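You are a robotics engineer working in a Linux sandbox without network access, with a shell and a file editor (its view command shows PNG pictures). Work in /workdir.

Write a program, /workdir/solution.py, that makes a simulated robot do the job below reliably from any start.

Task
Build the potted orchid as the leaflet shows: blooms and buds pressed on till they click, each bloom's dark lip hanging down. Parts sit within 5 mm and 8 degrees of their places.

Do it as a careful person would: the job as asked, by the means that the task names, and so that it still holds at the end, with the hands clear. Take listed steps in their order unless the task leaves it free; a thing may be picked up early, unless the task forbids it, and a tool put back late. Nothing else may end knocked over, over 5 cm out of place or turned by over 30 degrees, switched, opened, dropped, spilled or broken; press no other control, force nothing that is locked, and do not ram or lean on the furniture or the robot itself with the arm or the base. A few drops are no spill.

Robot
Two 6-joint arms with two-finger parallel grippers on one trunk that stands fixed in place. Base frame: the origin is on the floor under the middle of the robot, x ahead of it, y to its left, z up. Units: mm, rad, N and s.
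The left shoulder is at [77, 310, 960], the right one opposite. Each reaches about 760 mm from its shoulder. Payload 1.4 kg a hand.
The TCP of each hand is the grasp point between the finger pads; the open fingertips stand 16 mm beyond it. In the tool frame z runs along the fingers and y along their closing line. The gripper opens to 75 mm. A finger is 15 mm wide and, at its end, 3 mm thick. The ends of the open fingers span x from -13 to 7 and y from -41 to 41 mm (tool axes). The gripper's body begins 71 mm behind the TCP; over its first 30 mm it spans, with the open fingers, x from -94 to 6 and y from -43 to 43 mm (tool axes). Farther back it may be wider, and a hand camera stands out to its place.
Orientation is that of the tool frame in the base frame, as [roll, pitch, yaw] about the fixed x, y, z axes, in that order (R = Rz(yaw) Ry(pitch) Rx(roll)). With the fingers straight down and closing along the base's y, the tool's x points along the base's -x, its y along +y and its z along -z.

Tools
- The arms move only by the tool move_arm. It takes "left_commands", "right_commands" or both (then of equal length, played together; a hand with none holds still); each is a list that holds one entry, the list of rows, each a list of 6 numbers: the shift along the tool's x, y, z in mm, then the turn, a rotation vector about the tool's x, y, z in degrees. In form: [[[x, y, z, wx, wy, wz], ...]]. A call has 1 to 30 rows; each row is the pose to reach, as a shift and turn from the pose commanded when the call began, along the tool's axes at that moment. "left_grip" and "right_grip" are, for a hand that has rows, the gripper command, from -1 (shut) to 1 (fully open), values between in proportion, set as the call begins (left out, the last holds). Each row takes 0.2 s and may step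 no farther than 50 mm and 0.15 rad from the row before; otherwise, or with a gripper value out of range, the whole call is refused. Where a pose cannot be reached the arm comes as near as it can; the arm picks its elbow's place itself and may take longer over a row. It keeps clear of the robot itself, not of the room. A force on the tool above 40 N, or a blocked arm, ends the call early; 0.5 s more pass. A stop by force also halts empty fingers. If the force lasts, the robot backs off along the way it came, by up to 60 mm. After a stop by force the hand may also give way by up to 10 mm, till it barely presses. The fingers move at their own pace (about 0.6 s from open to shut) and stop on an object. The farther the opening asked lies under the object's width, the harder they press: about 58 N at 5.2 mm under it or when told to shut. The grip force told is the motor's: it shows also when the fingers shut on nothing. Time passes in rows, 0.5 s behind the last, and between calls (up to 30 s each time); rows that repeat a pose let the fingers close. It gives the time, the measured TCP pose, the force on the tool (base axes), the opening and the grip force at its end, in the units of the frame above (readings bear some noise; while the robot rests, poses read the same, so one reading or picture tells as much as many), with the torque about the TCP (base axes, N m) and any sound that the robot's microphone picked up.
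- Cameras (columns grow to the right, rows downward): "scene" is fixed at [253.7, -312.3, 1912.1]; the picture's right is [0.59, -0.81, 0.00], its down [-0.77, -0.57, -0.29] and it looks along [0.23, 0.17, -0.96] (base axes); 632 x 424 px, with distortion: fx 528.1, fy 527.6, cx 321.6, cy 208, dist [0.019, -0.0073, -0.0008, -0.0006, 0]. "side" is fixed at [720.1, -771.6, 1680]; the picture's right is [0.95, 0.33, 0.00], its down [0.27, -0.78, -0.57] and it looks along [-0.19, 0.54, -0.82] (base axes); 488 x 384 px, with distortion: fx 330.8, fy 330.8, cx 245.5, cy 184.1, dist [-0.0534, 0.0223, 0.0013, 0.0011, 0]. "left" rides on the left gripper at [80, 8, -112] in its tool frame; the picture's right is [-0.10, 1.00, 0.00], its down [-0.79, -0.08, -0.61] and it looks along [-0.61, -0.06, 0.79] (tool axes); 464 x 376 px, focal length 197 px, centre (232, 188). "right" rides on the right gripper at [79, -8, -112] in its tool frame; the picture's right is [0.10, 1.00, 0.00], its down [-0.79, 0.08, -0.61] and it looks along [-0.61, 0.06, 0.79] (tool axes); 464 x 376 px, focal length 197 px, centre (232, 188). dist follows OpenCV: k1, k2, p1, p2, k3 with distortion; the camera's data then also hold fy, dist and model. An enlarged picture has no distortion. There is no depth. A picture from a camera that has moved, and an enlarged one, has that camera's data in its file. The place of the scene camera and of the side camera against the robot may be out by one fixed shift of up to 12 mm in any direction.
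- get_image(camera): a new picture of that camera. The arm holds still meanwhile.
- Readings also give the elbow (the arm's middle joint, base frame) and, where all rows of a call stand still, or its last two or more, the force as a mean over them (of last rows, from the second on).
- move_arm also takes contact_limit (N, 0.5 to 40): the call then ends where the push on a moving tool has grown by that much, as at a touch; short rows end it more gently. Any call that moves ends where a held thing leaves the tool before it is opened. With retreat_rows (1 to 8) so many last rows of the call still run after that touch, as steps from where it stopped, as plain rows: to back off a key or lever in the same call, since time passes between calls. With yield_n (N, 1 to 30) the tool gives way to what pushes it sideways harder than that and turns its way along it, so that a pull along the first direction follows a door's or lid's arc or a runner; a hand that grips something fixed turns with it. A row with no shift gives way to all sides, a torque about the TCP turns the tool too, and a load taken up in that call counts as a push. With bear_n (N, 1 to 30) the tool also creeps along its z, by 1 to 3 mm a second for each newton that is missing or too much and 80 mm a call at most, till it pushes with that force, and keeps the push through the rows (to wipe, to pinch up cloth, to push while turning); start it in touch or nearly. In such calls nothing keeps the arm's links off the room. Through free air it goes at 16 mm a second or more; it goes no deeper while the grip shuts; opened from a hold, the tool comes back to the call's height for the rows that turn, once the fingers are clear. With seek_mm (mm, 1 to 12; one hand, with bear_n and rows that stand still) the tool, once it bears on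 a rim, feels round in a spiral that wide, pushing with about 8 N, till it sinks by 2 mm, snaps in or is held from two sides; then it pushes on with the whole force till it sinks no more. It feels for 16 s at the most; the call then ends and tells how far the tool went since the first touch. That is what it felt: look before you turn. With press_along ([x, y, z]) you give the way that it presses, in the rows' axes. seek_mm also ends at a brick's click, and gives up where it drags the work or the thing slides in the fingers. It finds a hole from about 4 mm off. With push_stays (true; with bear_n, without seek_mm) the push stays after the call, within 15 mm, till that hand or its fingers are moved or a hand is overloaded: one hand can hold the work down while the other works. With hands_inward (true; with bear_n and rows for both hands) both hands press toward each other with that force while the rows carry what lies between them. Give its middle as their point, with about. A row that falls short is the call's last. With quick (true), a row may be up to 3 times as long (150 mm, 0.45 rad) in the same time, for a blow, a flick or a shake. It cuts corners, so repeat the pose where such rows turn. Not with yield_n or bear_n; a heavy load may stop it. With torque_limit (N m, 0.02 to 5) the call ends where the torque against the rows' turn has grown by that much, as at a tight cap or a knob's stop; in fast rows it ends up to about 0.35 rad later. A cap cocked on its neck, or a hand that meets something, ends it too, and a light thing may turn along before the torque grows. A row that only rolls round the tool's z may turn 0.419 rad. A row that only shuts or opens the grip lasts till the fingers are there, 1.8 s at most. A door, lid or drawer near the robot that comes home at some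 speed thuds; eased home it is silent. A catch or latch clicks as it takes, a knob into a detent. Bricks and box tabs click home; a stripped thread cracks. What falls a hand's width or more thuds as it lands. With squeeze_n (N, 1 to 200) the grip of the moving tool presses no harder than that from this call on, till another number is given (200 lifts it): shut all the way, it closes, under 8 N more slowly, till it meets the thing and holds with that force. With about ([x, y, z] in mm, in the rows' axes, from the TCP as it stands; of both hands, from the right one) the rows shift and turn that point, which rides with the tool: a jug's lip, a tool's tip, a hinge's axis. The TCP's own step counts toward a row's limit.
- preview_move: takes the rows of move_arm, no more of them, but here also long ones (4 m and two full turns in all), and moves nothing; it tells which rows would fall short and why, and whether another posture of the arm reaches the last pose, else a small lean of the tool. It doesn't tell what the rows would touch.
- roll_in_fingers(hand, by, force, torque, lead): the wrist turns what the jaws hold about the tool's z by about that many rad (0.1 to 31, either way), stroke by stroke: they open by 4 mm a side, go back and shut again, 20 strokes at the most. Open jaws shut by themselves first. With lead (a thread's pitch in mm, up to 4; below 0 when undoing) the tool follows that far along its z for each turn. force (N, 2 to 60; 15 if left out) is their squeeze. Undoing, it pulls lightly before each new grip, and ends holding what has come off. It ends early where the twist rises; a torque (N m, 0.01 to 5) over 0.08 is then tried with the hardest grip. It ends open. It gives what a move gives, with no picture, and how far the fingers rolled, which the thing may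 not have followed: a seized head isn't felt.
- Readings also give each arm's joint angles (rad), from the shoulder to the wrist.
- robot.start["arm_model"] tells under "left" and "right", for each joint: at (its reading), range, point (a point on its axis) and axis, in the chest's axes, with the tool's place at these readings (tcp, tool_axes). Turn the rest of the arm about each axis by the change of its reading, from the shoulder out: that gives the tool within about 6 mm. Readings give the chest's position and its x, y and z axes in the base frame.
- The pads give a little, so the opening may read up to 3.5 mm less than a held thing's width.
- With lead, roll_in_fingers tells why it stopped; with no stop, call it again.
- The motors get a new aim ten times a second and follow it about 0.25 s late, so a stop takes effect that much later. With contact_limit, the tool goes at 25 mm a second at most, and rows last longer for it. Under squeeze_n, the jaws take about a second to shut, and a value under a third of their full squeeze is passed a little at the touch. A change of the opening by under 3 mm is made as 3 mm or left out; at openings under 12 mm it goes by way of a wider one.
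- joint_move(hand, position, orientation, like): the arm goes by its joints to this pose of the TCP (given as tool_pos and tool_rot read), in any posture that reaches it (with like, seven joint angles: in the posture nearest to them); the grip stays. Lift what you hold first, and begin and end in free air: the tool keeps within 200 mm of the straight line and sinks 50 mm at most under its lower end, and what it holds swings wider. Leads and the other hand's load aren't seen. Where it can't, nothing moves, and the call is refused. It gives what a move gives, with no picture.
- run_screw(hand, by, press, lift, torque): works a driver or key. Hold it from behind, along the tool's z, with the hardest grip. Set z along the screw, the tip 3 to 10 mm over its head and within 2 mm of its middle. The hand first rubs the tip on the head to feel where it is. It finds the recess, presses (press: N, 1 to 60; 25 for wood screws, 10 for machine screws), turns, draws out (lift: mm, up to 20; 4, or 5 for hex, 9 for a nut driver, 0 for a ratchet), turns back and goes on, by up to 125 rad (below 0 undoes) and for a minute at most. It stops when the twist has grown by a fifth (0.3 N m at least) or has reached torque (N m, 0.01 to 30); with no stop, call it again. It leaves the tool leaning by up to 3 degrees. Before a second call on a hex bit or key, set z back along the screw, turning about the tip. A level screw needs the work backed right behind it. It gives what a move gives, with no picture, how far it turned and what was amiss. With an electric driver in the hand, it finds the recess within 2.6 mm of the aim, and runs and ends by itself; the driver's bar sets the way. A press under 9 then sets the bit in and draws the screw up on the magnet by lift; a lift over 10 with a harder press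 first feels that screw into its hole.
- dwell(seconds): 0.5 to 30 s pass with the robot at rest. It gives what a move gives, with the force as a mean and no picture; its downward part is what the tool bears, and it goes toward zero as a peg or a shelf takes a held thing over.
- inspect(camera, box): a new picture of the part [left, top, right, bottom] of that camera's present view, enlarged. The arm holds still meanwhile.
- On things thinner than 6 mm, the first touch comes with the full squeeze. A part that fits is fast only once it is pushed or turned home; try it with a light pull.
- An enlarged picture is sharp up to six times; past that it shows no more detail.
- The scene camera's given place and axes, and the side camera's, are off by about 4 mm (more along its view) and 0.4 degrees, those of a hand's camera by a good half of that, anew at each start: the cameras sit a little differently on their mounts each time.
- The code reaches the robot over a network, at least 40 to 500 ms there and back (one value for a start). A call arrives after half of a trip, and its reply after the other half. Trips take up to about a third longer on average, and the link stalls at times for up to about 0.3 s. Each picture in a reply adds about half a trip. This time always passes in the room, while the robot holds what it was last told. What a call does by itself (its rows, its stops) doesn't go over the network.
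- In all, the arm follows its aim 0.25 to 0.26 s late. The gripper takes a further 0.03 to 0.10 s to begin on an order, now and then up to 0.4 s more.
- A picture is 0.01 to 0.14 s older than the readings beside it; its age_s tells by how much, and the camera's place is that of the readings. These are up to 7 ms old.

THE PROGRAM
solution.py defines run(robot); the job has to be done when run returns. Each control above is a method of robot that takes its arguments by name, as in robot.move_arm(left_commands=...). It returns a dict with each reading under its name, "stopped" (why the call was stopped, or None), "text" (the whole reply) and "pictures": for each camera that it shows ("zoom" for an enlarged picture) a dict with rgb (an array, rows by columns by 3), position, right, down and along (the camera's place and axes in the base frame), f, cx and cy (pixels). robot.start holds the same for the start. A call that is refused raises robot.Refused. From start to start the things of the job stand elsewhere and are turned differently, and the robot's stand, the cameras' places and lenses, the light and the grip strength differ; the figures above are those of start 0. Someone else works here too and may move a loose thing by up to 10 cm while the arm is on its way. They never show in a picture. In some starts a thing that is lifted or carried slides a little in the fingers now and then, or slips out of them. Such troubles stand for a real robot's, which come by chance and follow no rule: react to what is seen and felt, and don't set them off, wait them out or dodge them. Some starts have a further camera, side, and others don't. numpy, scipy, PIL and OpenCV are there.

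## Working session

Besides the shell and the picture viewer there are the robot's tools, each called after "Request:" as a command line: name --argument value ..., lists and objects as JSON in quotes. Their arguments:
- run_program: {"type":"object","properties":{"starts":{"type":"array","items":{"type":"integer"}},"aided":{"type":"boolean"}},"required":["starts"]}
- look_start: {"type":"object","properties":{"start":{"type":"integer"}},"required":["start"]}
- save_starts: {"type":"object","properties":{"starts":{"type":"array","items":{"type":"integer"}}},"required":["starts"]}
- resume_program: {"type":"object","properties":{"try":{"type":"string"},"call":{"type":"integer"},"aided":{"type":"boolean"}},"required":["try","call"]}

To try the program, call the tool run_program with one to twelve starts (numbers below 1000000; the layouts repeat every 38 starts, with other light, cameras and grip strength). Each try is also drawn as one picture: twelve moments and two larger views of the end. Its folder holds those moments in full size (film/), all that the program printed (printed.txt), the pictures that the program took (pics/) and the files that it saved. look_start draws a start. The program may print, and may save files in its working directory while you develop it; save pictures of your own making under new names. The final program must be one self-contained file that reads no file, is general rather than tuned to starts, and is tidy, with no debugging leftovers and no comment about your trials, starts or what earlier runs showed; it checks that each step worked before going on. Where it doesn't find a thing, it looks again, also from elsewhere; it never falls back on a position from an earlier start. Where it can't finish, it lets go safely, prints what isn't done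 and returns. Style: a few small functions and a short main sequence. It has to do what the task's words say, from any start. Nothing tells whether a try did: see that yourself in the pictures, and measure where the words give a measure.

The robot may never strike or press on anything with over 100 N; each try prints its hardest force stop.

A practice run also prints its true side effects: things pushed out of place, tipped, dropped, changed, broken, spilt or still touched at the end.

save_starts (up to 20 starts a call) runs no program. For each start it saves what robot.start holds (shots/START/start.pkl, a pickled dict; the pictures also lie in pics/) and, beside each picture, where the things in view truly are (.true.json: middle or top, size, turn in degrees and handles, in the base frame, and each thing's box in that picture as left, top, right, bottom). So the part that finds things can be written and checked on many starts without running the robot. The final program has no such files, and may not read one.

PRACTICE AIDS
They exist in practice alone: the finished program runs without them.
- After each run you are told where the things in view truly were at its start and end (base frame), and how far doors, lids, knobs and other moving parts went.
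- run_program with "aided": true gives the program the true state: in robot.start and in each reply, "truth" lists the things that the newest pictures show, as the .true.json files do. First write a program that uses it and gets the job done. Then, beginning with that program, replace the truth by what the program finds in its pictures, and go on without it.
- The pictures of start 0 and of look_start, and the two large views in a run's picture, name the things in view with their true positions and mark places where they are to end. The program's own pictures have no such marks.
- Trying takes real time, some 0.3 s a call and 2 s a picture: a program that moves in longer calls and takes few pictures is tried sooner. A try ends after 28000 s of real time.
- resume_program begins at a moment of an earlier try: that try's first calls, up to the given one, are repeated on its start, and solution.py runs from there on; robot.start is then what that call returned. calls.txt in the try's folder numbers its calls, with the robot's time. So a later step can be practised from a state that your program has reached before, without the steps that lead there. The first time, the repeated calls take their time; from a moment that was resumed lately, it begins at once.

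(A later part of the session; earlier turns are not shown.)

View /workdir/dev/around.png

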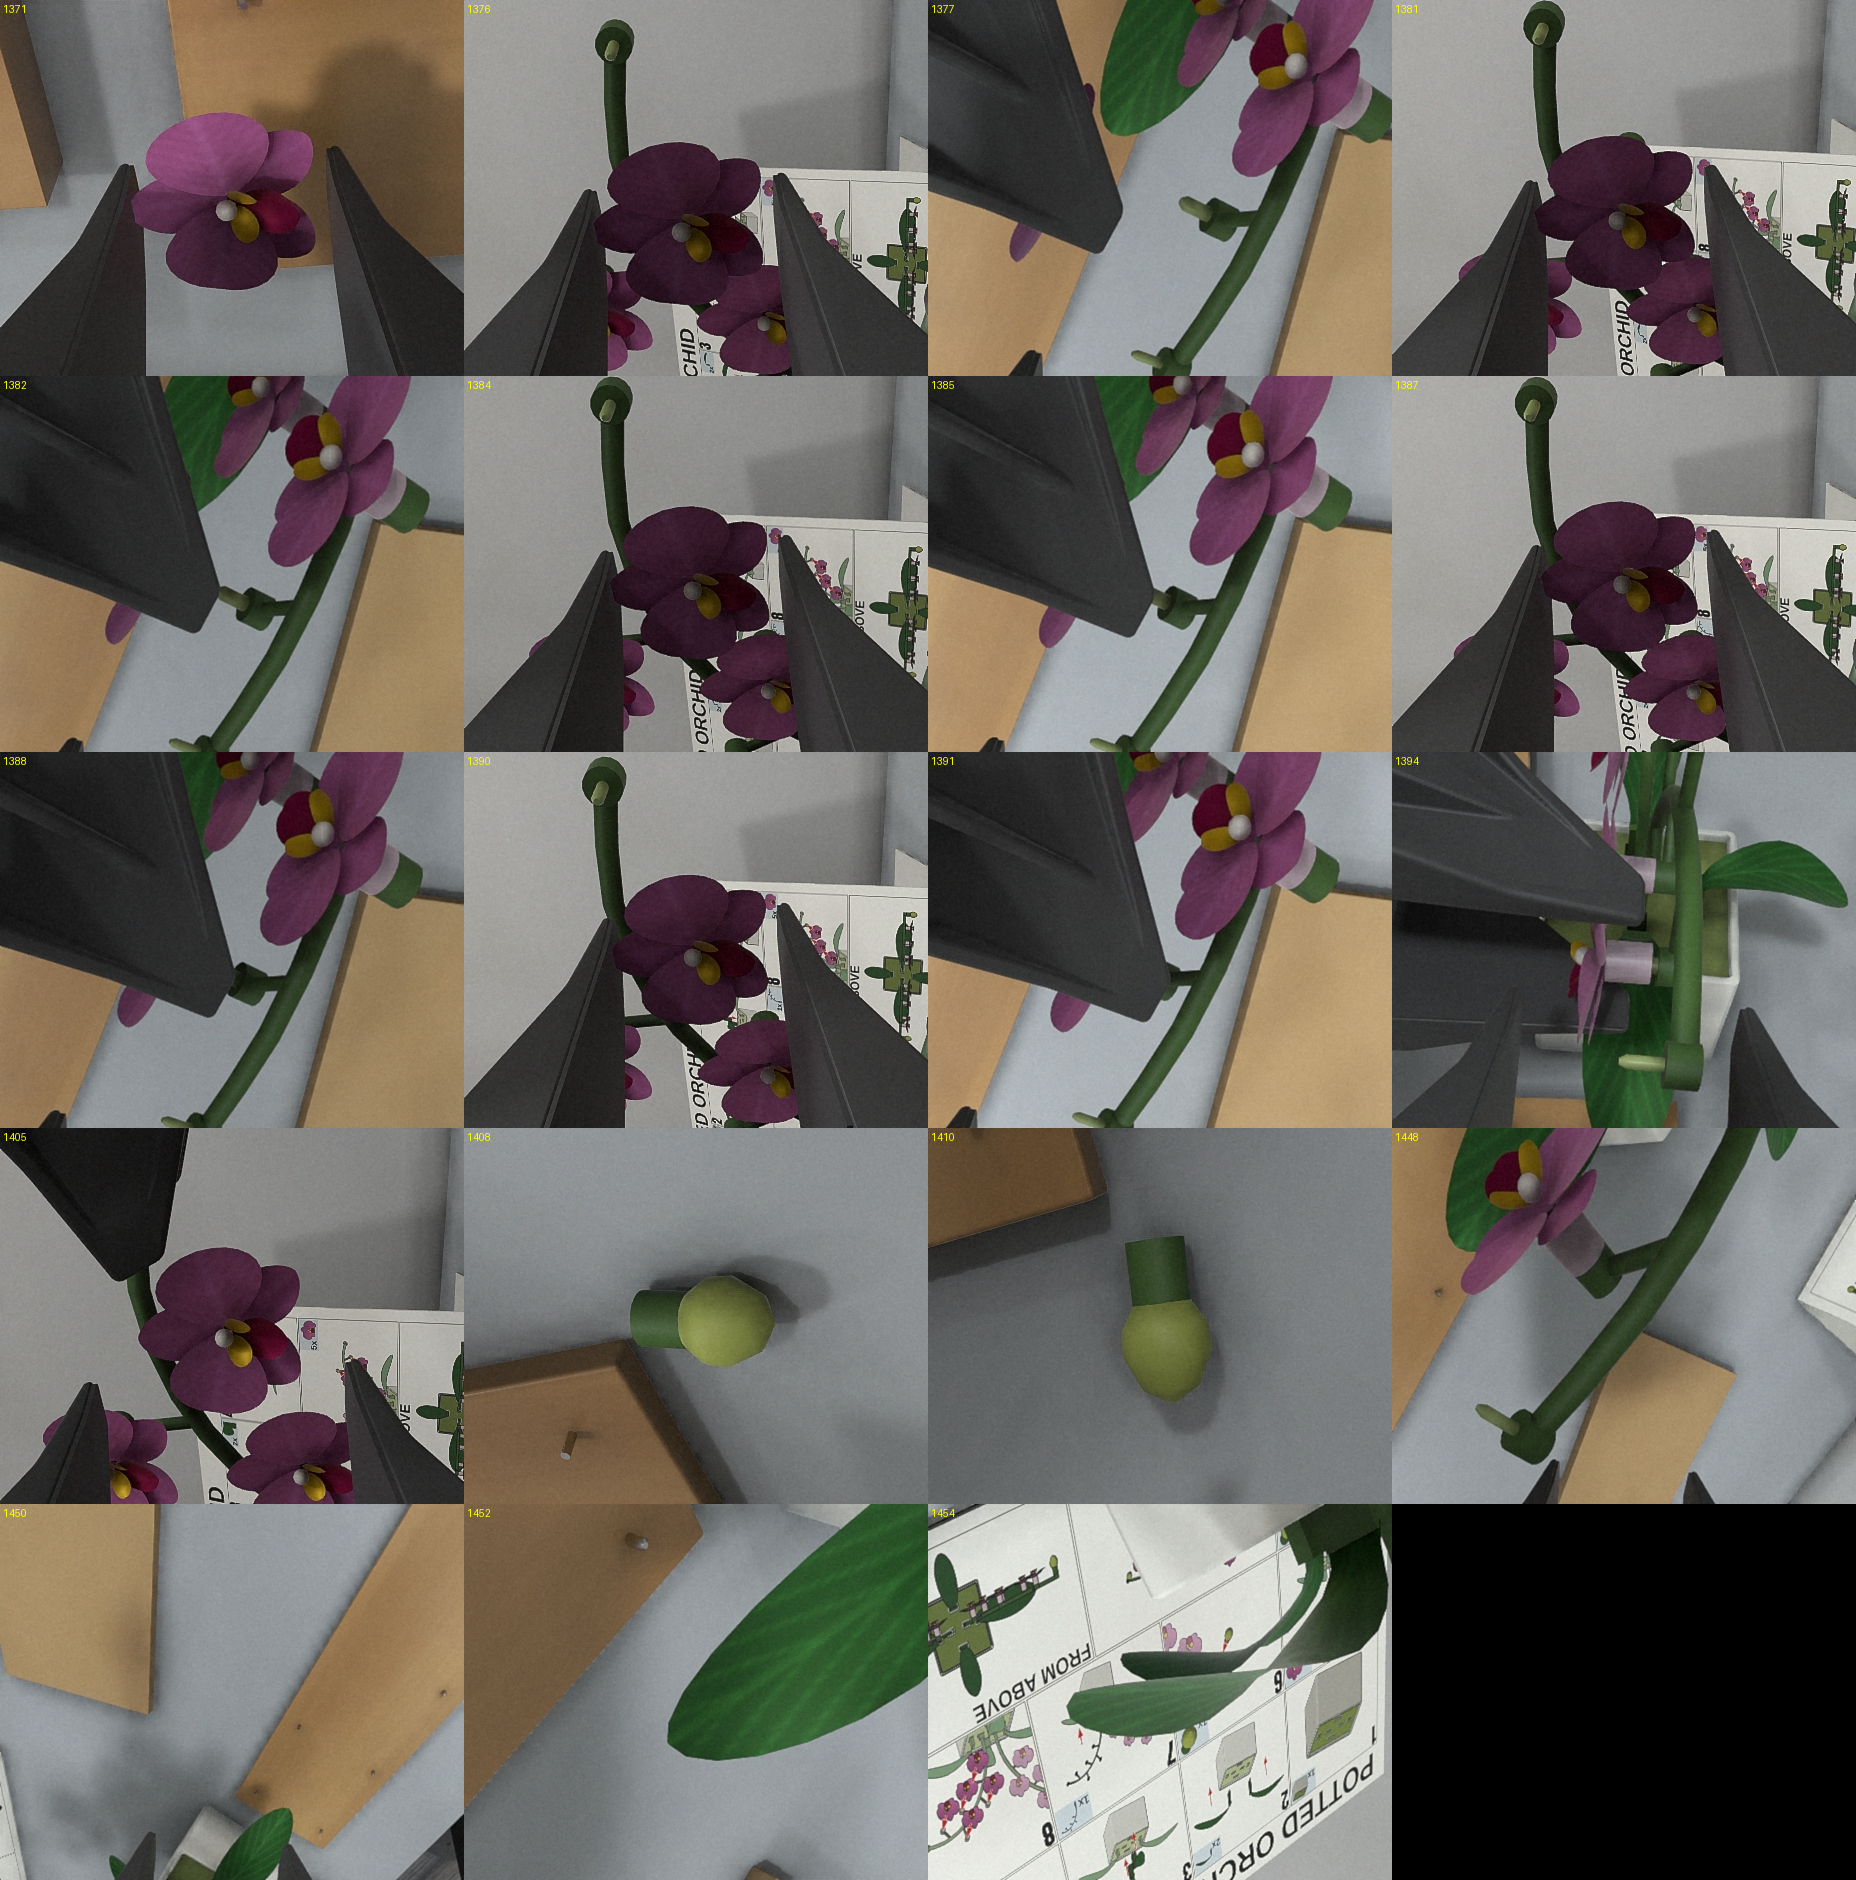

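```bash
cd /workdir; cat dev/hook.py | head -120; grep -n -i "bud" runs/052_start81/log.txt | head -40
```

```text
DEPTH=[0]
def brief(a):
    if isinstance(a,Arm): return a.side
    if isinstance(a,Thing): return '%s@%s'%(a.kind,a.middle.round().astype(int))
    if isinstance(a,Seat): return '#%d %s'%(SEATS.index(a),a.kind)
    if isinstance(a,(list,tuple)) and len(a)<4: return '['+','.join(filter(None,map(brief,a)))+']'
    if isinstance(a,(str,int,bool,np.integer,np.bool_)): return str(a)
    if isinstance(a,float): return '%.1f'%a
    if isinstance(a,np.ndarray) and a.shape==(4,4): return 'T%s'%a[:3,3].round()
    if isinstance(a,Station): return 'S%s'%a.poses[0,:3,3].round()
    return ''
def note(*a): print(' '*DEPTH[0]+'[%d|%d]'%(R[0].n,R[0].last['t']),*a)
def traced(name,result=False):
    f=globals()[name]
    @functools.wraps(f)
    def g(*a,**k):
        note(name,*filter(None,map(brief,a))); DEPTH[0]+=1; c=time.process_time()
        try:
            r=f(*a,**k)
            if result: note('->',brief(r),'cpu %.1f'%(time.process_time()-c))
            return r
        except Trouble as e:
            if not getattr(e,'told',0): note('TROUBLE',e); e.told=1
            raise
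        finally: DEPTH[0]-=1
    globals()[name]=g
for _n in 'find_stray calibrate place_pot clear_away build_step review free_hands search sweep examine grasp check_hold lay_down move_aside turn_back drag_pot put_in regrip release hand_over ease_off rake lift'.split(): traced(_n)
for _n in 'choose_pot_place find_stopover find_meeting find_spare_place pinch check_seat watch comes_along'.split(): traced(_n,True)
_refine=refine; LAST=[]
def refine(estimates):
    LAST.append(_refine(estimates)); return LAST[-1]
_locate=locate
def locate(cell,things,views,*more):
    before=[t.T for t in things]; name='f%04d'%R[0].n; st=record(cell,things,views); LAST.clear()
    ok=_locate(cell,things,views,*more); same=[e for e in LAST if len(e)==len(things)]
    last=same[-1] if len(things)>1 else next((e for e in same[::-1] if np.allclose(e[0].T,things[0].T)),same[0])
    save_fit(last,name); st['ok']=ok; st['after']=[t.T for t in things]
    note('locate',ok,*['%s %.2f %s'%(t.kind,e.share,rel(b,t.T).round(1)) for t,e,b in zip(things,last,before)])
    return ok
_offset=Seat.offset
def _off(s,thing,base):
    r=_offset(s,thing,base); note('   offset %.1f %.1f %.1fdeg'%r,rel(base.T@s.T,thing.T).round(1)); return r
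Seat.offset=_off
_grip=Arm.grip
def _g(s,width,force=200):
    _grip(s,width,force)
    if not width: note('shut',s.side,force,'N width',s.width)
Arm.grip=_g
def _moved(name):
    f=getattr(Arm,name)
    def g(s,T,*a,**k):
        r=f(s,T,*a,**k); note(name,s.side,a[2:3] if name=='wiggle' else '','miss',(s.T[:3,3]-T[:3,3]).round(1),'%.1fdeg'%gap(s.T,T)[1],'F',R[0].last[s.side+'_contact_force']); return r
    setattr(Arm,name,g)
for _n in 'approach wiggle enter'.split(): _moved(_n)
_take=Arm.take
def _t(s,thing):
    _take(s,thing); note('take',s.side,thing.kind,'tcp in thing',inv(thing.local)[:3,3].round(1),'z',inv(thing.local)[:3,2],'y',inv(thing.local)[:3,1],'tilt %.0f'%angle(s.T[:3,2],-Z))
Arm.take=_t
_attempt=attempt
def attempt(cell,step,*details,**k):
    CELL[0]=cell; checkpoint(cell,'c_'+step.__name__+''.join('%02d'%SEATS.index(d) for d in details)+'b'*os.path.exists('c_review.pkl'))
    return _attempt(cell,step,*details,**k)
CELL=[None]
def guarded(f,*a):
    try: f(*a)
    except Exception: print(traceback.format_exc()); say(traceback.format_exc()[-600:])
    say('done',len(CELL[0].done),'troubles',LIMIT['seen'],'calls',R[0].n,'t',R[0].last['t'],'pics',R[0].pics,'cpu',round(time.process_time()),'real',round(time.time()-T00))
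_run=run
def run(robot): guarded(_run,Counted(robot))
LIMIT=dict(troubles=30,real=6600,seen=0)
_recover=free_hands
def free_hands(cell):
    LIMIT['seen']+=1
    if LIMIT['seen']>LIMIT['troubles']: checkpoint(cell,'c_end'); raise RuntimeError('too many troubles')
    _recover(cell)
_attempt2=attempt
def attempt(cell,step,*details,**k):
    if time.time()-T00>LIMIT['real']: checkpoint(cell,'c_end'); raise RuntimeError('time')
    return _attempt2(cell,step,*details,**k)
TRACE=[]
_send=Arm.send
def _s(s,poses,**k):
    try: _send(s,poses,**k)
    finally: TRACE.append((R[0].n,s.side,s.nominal.inverse(np.array(poses))[0].astype(np.float32),s.read,s.width,R[0].last[s.side+'_contact_force']))
Arm.send=_s
_guarded=guarded
def guarded(f,*a):
    _guarded(f,*a); pickle.dump(TRACE,open('trace.pkl','wb')); pickle.dump(STATES,open('states.pkl','wb'))
518:[654|1488] build_step #11 bud
519: [654|1488] find_stopover bud@[ 237 -378  747] S[507. 124. 986.]
521: [654|1488] move_aside bud@[ 237 -378  747] S[366. 113. 745.]
522:  [654|1488] examine right bud@[ 237 -378  747] T[ 238. -380.  758.]
523:   [658|1509] locate True bud 0.94 [ 4.9 -3.7  8.7 -0.9  1.6 -1. ]
524:  [658|1509] grasp right bud@[ 231 -384  754] 727
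528:   [664|1520] take right bud tcp in thing [10.4 -0.7 17.5] z [-0.96  0.26 -0.1 ] y [ 0.26  0.97 -0.  ] tilt 17
531:   [666|1523] locate True bud 0.87 [-0.5 -1.  -0.5 -3.2  0.2 -0.1]
534:    [670|1539] locate True bud 0.85 [-0.  -0.1 -0.  -0.5 -0.8 -0.2]
537: [674|1547] examine left bud@[356 124 752] T[353. 128. 762.]
538:  [680|1568] locate True bud 0.92 [-3.8  0.4 -1.   0.8  1.6 -0.8]
539: [680|1568] grasp left bud@[357 124 748] 242
543:  [687|1582] take left bud tcp in thing [10.2  0.4 18.6] z [-0.86  0.01 -0.5 ] y [0.   1.   0.01] tilt 19
546:  [689|1584] locate True bud 0.87 [-0.7 -0.4 -1.1 -0.9  0.5 -0.1]
547: [690|1591] put_in left #11 bud
550:  [693|1597] locate True tall spike 0.86 [-0.1 -0.8  0.8  0.5 -0.7 -0.2] bud 0.84 [-0.5  0.1 -0.8 -0.2  0.2 -0.4]
553:  [697|1603] locate True tall spike 0.88 [-0.1 -0.  -0.9  0.5 -0.  -0.1] bud 0.77 [ 0.5  0.   1.   0.   0.6 -0.1]
556:  [700|1608] locate True tall spike 0.82 [-0.2 -0.  -1.1  0.4 -1.2 -0.2] bud 0.79 [ 0.3  0.1 -0.   0.4 -0.8 -0.3]
559:  [703|1614] locate True tall spike 0.89 [ 0.2  0.2 -0.6  0.3 -0.   0. ] bud 0.70 [ 0.7  0.1  0.4  0.1 -1.5 -0.2]
561:  [703|1614] pinch #11 bud bud@[497 127 986] 0
563:   [706|1622] locate True tall spike 0.77 [-0.9  0.6 -0.3 -0.3  0.3  0.1] bud 0.54 [ 1.1 -0.  -0.5  0.4 -0.2 -0.4]
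570: [716|1646] check_seat [left] #11 bud
571:  [717|1646] locate True tall spike 0.82 [0.  0.7 0.5 0.1 1.1 0.2] bud 0.61 [ 0.8  0.1  4.4  1.6 -0.6  0.6]
901:[1095|2554] build_step #18 bud
902: [1095|2554] sweep bud
903:  [1100|2577] find_stray bud []
904:  [1105|2589] find_stray bud []
905:  [1109|2609] find_stray bud []
906:  [1116|2636] find_stray bud []
907:  [1123|2658] find_stray bud []
908:  [1131|2686] find_stray bud []
909:  [1133|2694] find_stray bud []
910:  [1137|2710] find_stray bud []
911:  [1162|2768] find_stray bud []
912: [1162|2768] find_stopover bud@[311 535 750] S[ 399. -232.  965.]
914: [1162|2768] move_aside bud@[311 535 750]
915:  [1162|2768] examine left bud@[311 535 750]
916:   [1166|2798] locate True bud 0.91 [ -1.4  -6.1   1.8 -24.   38.3  72.1]
917: [1166|2798] TROUBLE no hand gets hold of a bud
918:build_step: no hand gets hold of a bud
```

```bash
cd /workdir; grep -c "left the tool" runs/04[6-9]*/printed.txt runs/05[0-4]*/printed.txt | grep -v ':0'; for f in runs/04[6-9]*/log.txt runs/05[0-3]*/log.txt; do grep -H -B3 "left the tool" $f | cut -c1-220 | head -12; done | head -120
```

```text
runs/054_start200/printed.txt:1
runs/054_start201/printed.txt:2
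runs/054_start205/printed.txt:1
runs/047_start65/log.txt-    [69|224] shut right 35 N width 14.7
runs/047_start65/log.txt-    [69|224] take right long leaf tcp in thing [-5.8  1.9 46.1] z [ 0.5   0.01 -0.86] y [-0.    1.    0.01] tilt 27
runs/047_start65/log.txt-   [69|224] lift right
runs/047_start65/log.txt:  [70] TXT stopped in row 9 (right hand): the held thing left the tool; the commanded pose is now the measured one
runs/047_start65/log.txt:    [71|229] TROUBLE the right arm fell short: stopped in row 9 (right hand): the held thing left the tool; the commanded pose is now the measured one
runs/047_start65/log.txt:place_pot: the right arm fell short: stopped in row 9 (right hand): the held thing left the tool; the commanded pose is now the measured one
runs/048_start30/log.txt-    [106|327] shut right 35 N width 14.9
runs/048_start30/log.txt-    [106|327] take right long leaf tcp in thing [-6.  -3.5 43.7] z [ 0.5   0.42 -0.76] y [-0.16  0.9   0.4 ] tilt 39
runs/048_start30/log.txt-   [106|327] lift right
runs/048_start30/log.txt:  [107] TXT stopped in row 5 (right hand): the held thing left the tool; the commanded pose is now the measured one
runs/048_start30/log.txt:    [108|330] TROUBLE the right arm fell short: stopped in row 5 (right hand): the held thing left the tool; the commanded pose is now the measured one
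runs/048_start30/log.txt:place_pot: the right arm fell short: stopped in row 5 (right hand): the held thing left the tool; the commanded pose is now the measured one
runs/050_start73/log.txt-   [800|1802] shut right 45 N width 8.8
runs/050_start73/log.txt-   [800|1802] take right short spike tcp in thing [-0.3 38.4 11.2] z [ 0.    0.21 -0.98] y [-1. -0. -0.] tilt 12
runs/050_start73/log.txt-  [800|1802] lift right
runs/050_start73/log.txt:  [801] TXT stopped in row 9 (right hand): the held thing left the tool; the commanded pose is now the measured one
runs/050_start73/log.txt:   [802|1806] TROUBLE the right arm fell short: stopped in row 9 (right hand): the held thing left the tool; the commanded pose is now the measured one
runs/050_start73/log.txt:build_step: the right arm fell short: stopped in row 9 (right hand): the held thing left the tool; the commanded pose is now the measured one
runs/053_start182/log.txt-    [419|1209] check_hold left
runs/053_start182/log.txt-     [420|1209] locate True long leaf 0.75 [ 1.4 -0.4 -2.9 -0.4 -2.   0.3]
runs/053_start182/log.txt-  [421] TXT heard: thud
runs/053_start182/log.txt:  [421] TXT stopped in row 12 (left hand): the held thing left the tool; the commanded pose is now the measured one
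runs/053_start182/log.txt:    [422|1215] TROUBLE the left arm fell short: stopped in row 12 (left hand): the held thing left the tool; the commanded pose is now the measured one
runs/053_start182/log.txt:place_pot: the left arm fell short: stopped in row 12 (left hand): the held thing left the tool; the commanded pose is now the measured one
runs/053_start220/log.txt-     [153|410] shut right 35 N width 13.3
runs/053_start220/log.txt-     [153|410] take right long leaf tcp in thing [-11.9   0.4  35.3] z [ 0.99  0.01 -0.11] y [-0.01  1.   -0.01] tilt 81
runs/053_start220/log.txt-    [153|410] lift right
runs/053_start220/log.txt:  [154] TXT stopped in row 10 (right hand): the held thing left the tool; the commanded pose is now the measured one
runs/053_start220/log.txt:     [155|414] TROUBLE the right arm fell short: stopped in row 10 (right hand): the held thing left the tool; the commanded pose is now the measured one
runs/053_start220/log.txt:place_pot: the right arm fell short: stopped in row 10 (right hand): the held thing left the tool; the commanded pose is now the measured one
```

```bash
cd /workdir; cat dev/debug.py | head -60; for f in runs/05[12]*/log.txt; do echo $f $(grep -E "^(build_step|place_pot|clear_away|review|withdraw|calibrate|prepare):" $f | sed 's/^[a-z_]*: //' | cut -c1-40 | sort | uniq -c | tr -s ' ' | tr '\n' ';'); done
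```

```text
# ================= dev only
import pickle,time,json,os,traceback
from PIL import Image
np.set_printoptions(precision=2,suppress=True,linewidth=200)
say=print
def print(*a,**k):
    with open('log.txt','a') as f: say(*a,**k,file=f)
class Counted:
    def __init__(s,robot,n=0): s.r=robot; s.n=n; s.start=robot.start; s.Refused=robot.Refused; s.truth=robot.start.get('truth'); s.last=robot.start; s.pics=0; R[0]=s
    def __getattr__(s,name):
        def f(**k):
            r=getattr(s.r,name)(**k); s.n+=1; s.last=r if 't' in r and name!='inspect' else s.last; s.pics+=name=='inspect'
            if r.get('truth') and r['pictures']: s.truth=r['truth']
            for line in r['text'].split('\n'):
                if name!='inspect' and not line.startswith(('t:','left_','right_','chest')) and 'joints allow' not in line and 'stops so far' not in line and line.strip(): print('  [%d] TXT'%s.n,line[:200])
            return r
        return f
R=[None]
class _P(pickle.Pickler):
    def persistent_id(s,o):
        if isinstance(o,type) and globals().get(o.__name__) is o and not o.__module__.startswith(('scipy','numpy','PIL')): return ('c',o.__name__)
        if isinstance(o,Counted): return ('r',0)
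        if isinstance(o,Model):
            for k,m in MODELS.items():
                if m is o: return ('m',k)
        if isinstance(o,Seat): return ('s',SEATS.index(o))
def checkpoint(cell,name,extra=None):
    cell.extra=extra; cell.n=cell.robot.n; lenses=cell.lenses
    cell.lenses={k:dict(v,rgb=np.zeros((*v['rgb'].shape[:2],0),np.uint8)) for k,v in lenses.items()}
    with open(name+'.pkl','wb') as f: _P(f).dump(cell)
    cell.lenses=lenses
    print('CHECKPOINT',name,'call',cell.n,'t',round(cell.robot.last['t']),'pics',cell.robot.pics,'cpu',round(time.process_time()),'real',round(time.time()-T00))
T00=time.time()
def restore(path,robot=None):
    r=robot and Counted(robot)
    class U(pickle.Unpickler):
        def persistent_load(s,p): return globals()[p[1]] if p[0]=='c' else r if p[0]=='r' else MODELS[p[1]] if p[0]=='m' else SEATS[p[1]]
    cell=U(open(path,'rb')).load()
    if r: r.n=cell.n
    return cell
def overlay(estimates,j):
    view=estimates[0].views[j]; img=np.clip(view.rgb*150,0,255).astype(np.uint8).copy()
    for e,col in zip(estimates,((255,255,0),(0,255,255),(255,0,0))):
        a,n,c=outline(e.views[j],e.model,e.T,4)
        for x,y in np.round(e.views[j].project(apply(e.T,a))).astype(int):
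            if 0<=x<img.shape[1] and 0<=y<img.shape[0]: img[y,x]=col
    cv2.putText(img,' '.join('%.2f'%e.share for e in estimates),(3,14),0,0.5,(255,255,0),1)
    return img
def save_fit(estimates,name):
    ims=[overlay(estimates,j) for j in range(len(estimates[0].views))]; h=max(i.shape[0] for i in ims)
    Image.fromarray(np.concatenate([np.pad(i,((0,h-i.shape[0]),(0,0),(0,0))) for i in ims],1)).save(name+'.jpg',quality=85)
def rel(A,B): return twist(inv(A)@B)*[1,1,1,57.3,57.3,57.3]
def snap(cell,arm,point,radius,name):
    v=cell.photo(arm,point,radius); Image.fromarray(np.clip(v.rgb*150,0,255).astype(np.uint8)).save(name+'.jpg',quality=88); return v
runs/051_start106/log.txt 1 a place is beyond the right arm's reach; 15 no hand gets hold of a tall spike; 1 the bloom isn't in its seat; 1 the fingers missed a tall spike;
runs/051_start39/log.txt 1 the fingers missed a bud; 1 the right arm fell short: out of reach;
runs/051_start42/log.txt 16 no hand gets hold of a bloom; 1 the bud doesn't go in; 1 the fingers missed a bud; 1 the left camera doesn't find the pot;
runs/051_start45/log.txt 1 no hand gets hold of a bud; 1 the bud isn't in its seat; 1 the left arm fell short: out of reach; 1 the right arm fell short: stopped in row;
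runs/051_start47/log.txt
runs/051_start48/log.txt 1 the short spike isn't seen at its seat;
runs/051_start53/log.txt 1 a place is beyond the right arm's reach; 1 the fingers missed a short spike;
runs/051_start56/log.txt 1 the bloom isn't in its seat;
runs/052_start144/log.txt 1 a place is beyond the right arm's reach; 2 no grasp takes a long leaf to its place; 15 no hand gets hold of a tall spike; 1 the fingers missed a tall spike;
runs/052_start76/log.txt 1 the fingers missed a bloom;
runs/052_start78/log.txt
runs/052_start79/log.txt 1 the long leaf doesn't go in;
runs/052_start80/log.txt
runs/052_start81/log.txt 1 no hand gets hold of a bud;
runs/052_start82/log.txt 1 a bloom isn't where it was; 1 a place is beyond the right arm's reach; 1 the fingers missed a bloom; 1 the short spike doesn't go in;
runs/052_start84/log.txt 1 a place is beyond the left arm's reach; 1 a place is beyond the right arm's reach; 1 the bud isn't in its seat; 1 the fingers missed a bud; 1 the right arm fell short: out of reach;
runs/052_start87/log.txt
runs/052_start88/log.txt 1 a place is beyond the right arm's reach; 1 the hands can't pass a short leaf on; 1 the right arm fell short: out of reach; 1 the short spike doesn't go in;
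runs/052_start89/log.txt 1 the fingers missed a bloom;
runs/052_start97/log.txt 1 a place is beyond the left arm's reach; 6 no hand gets to pinch the bud; 1 the bud doesn't go in;
```

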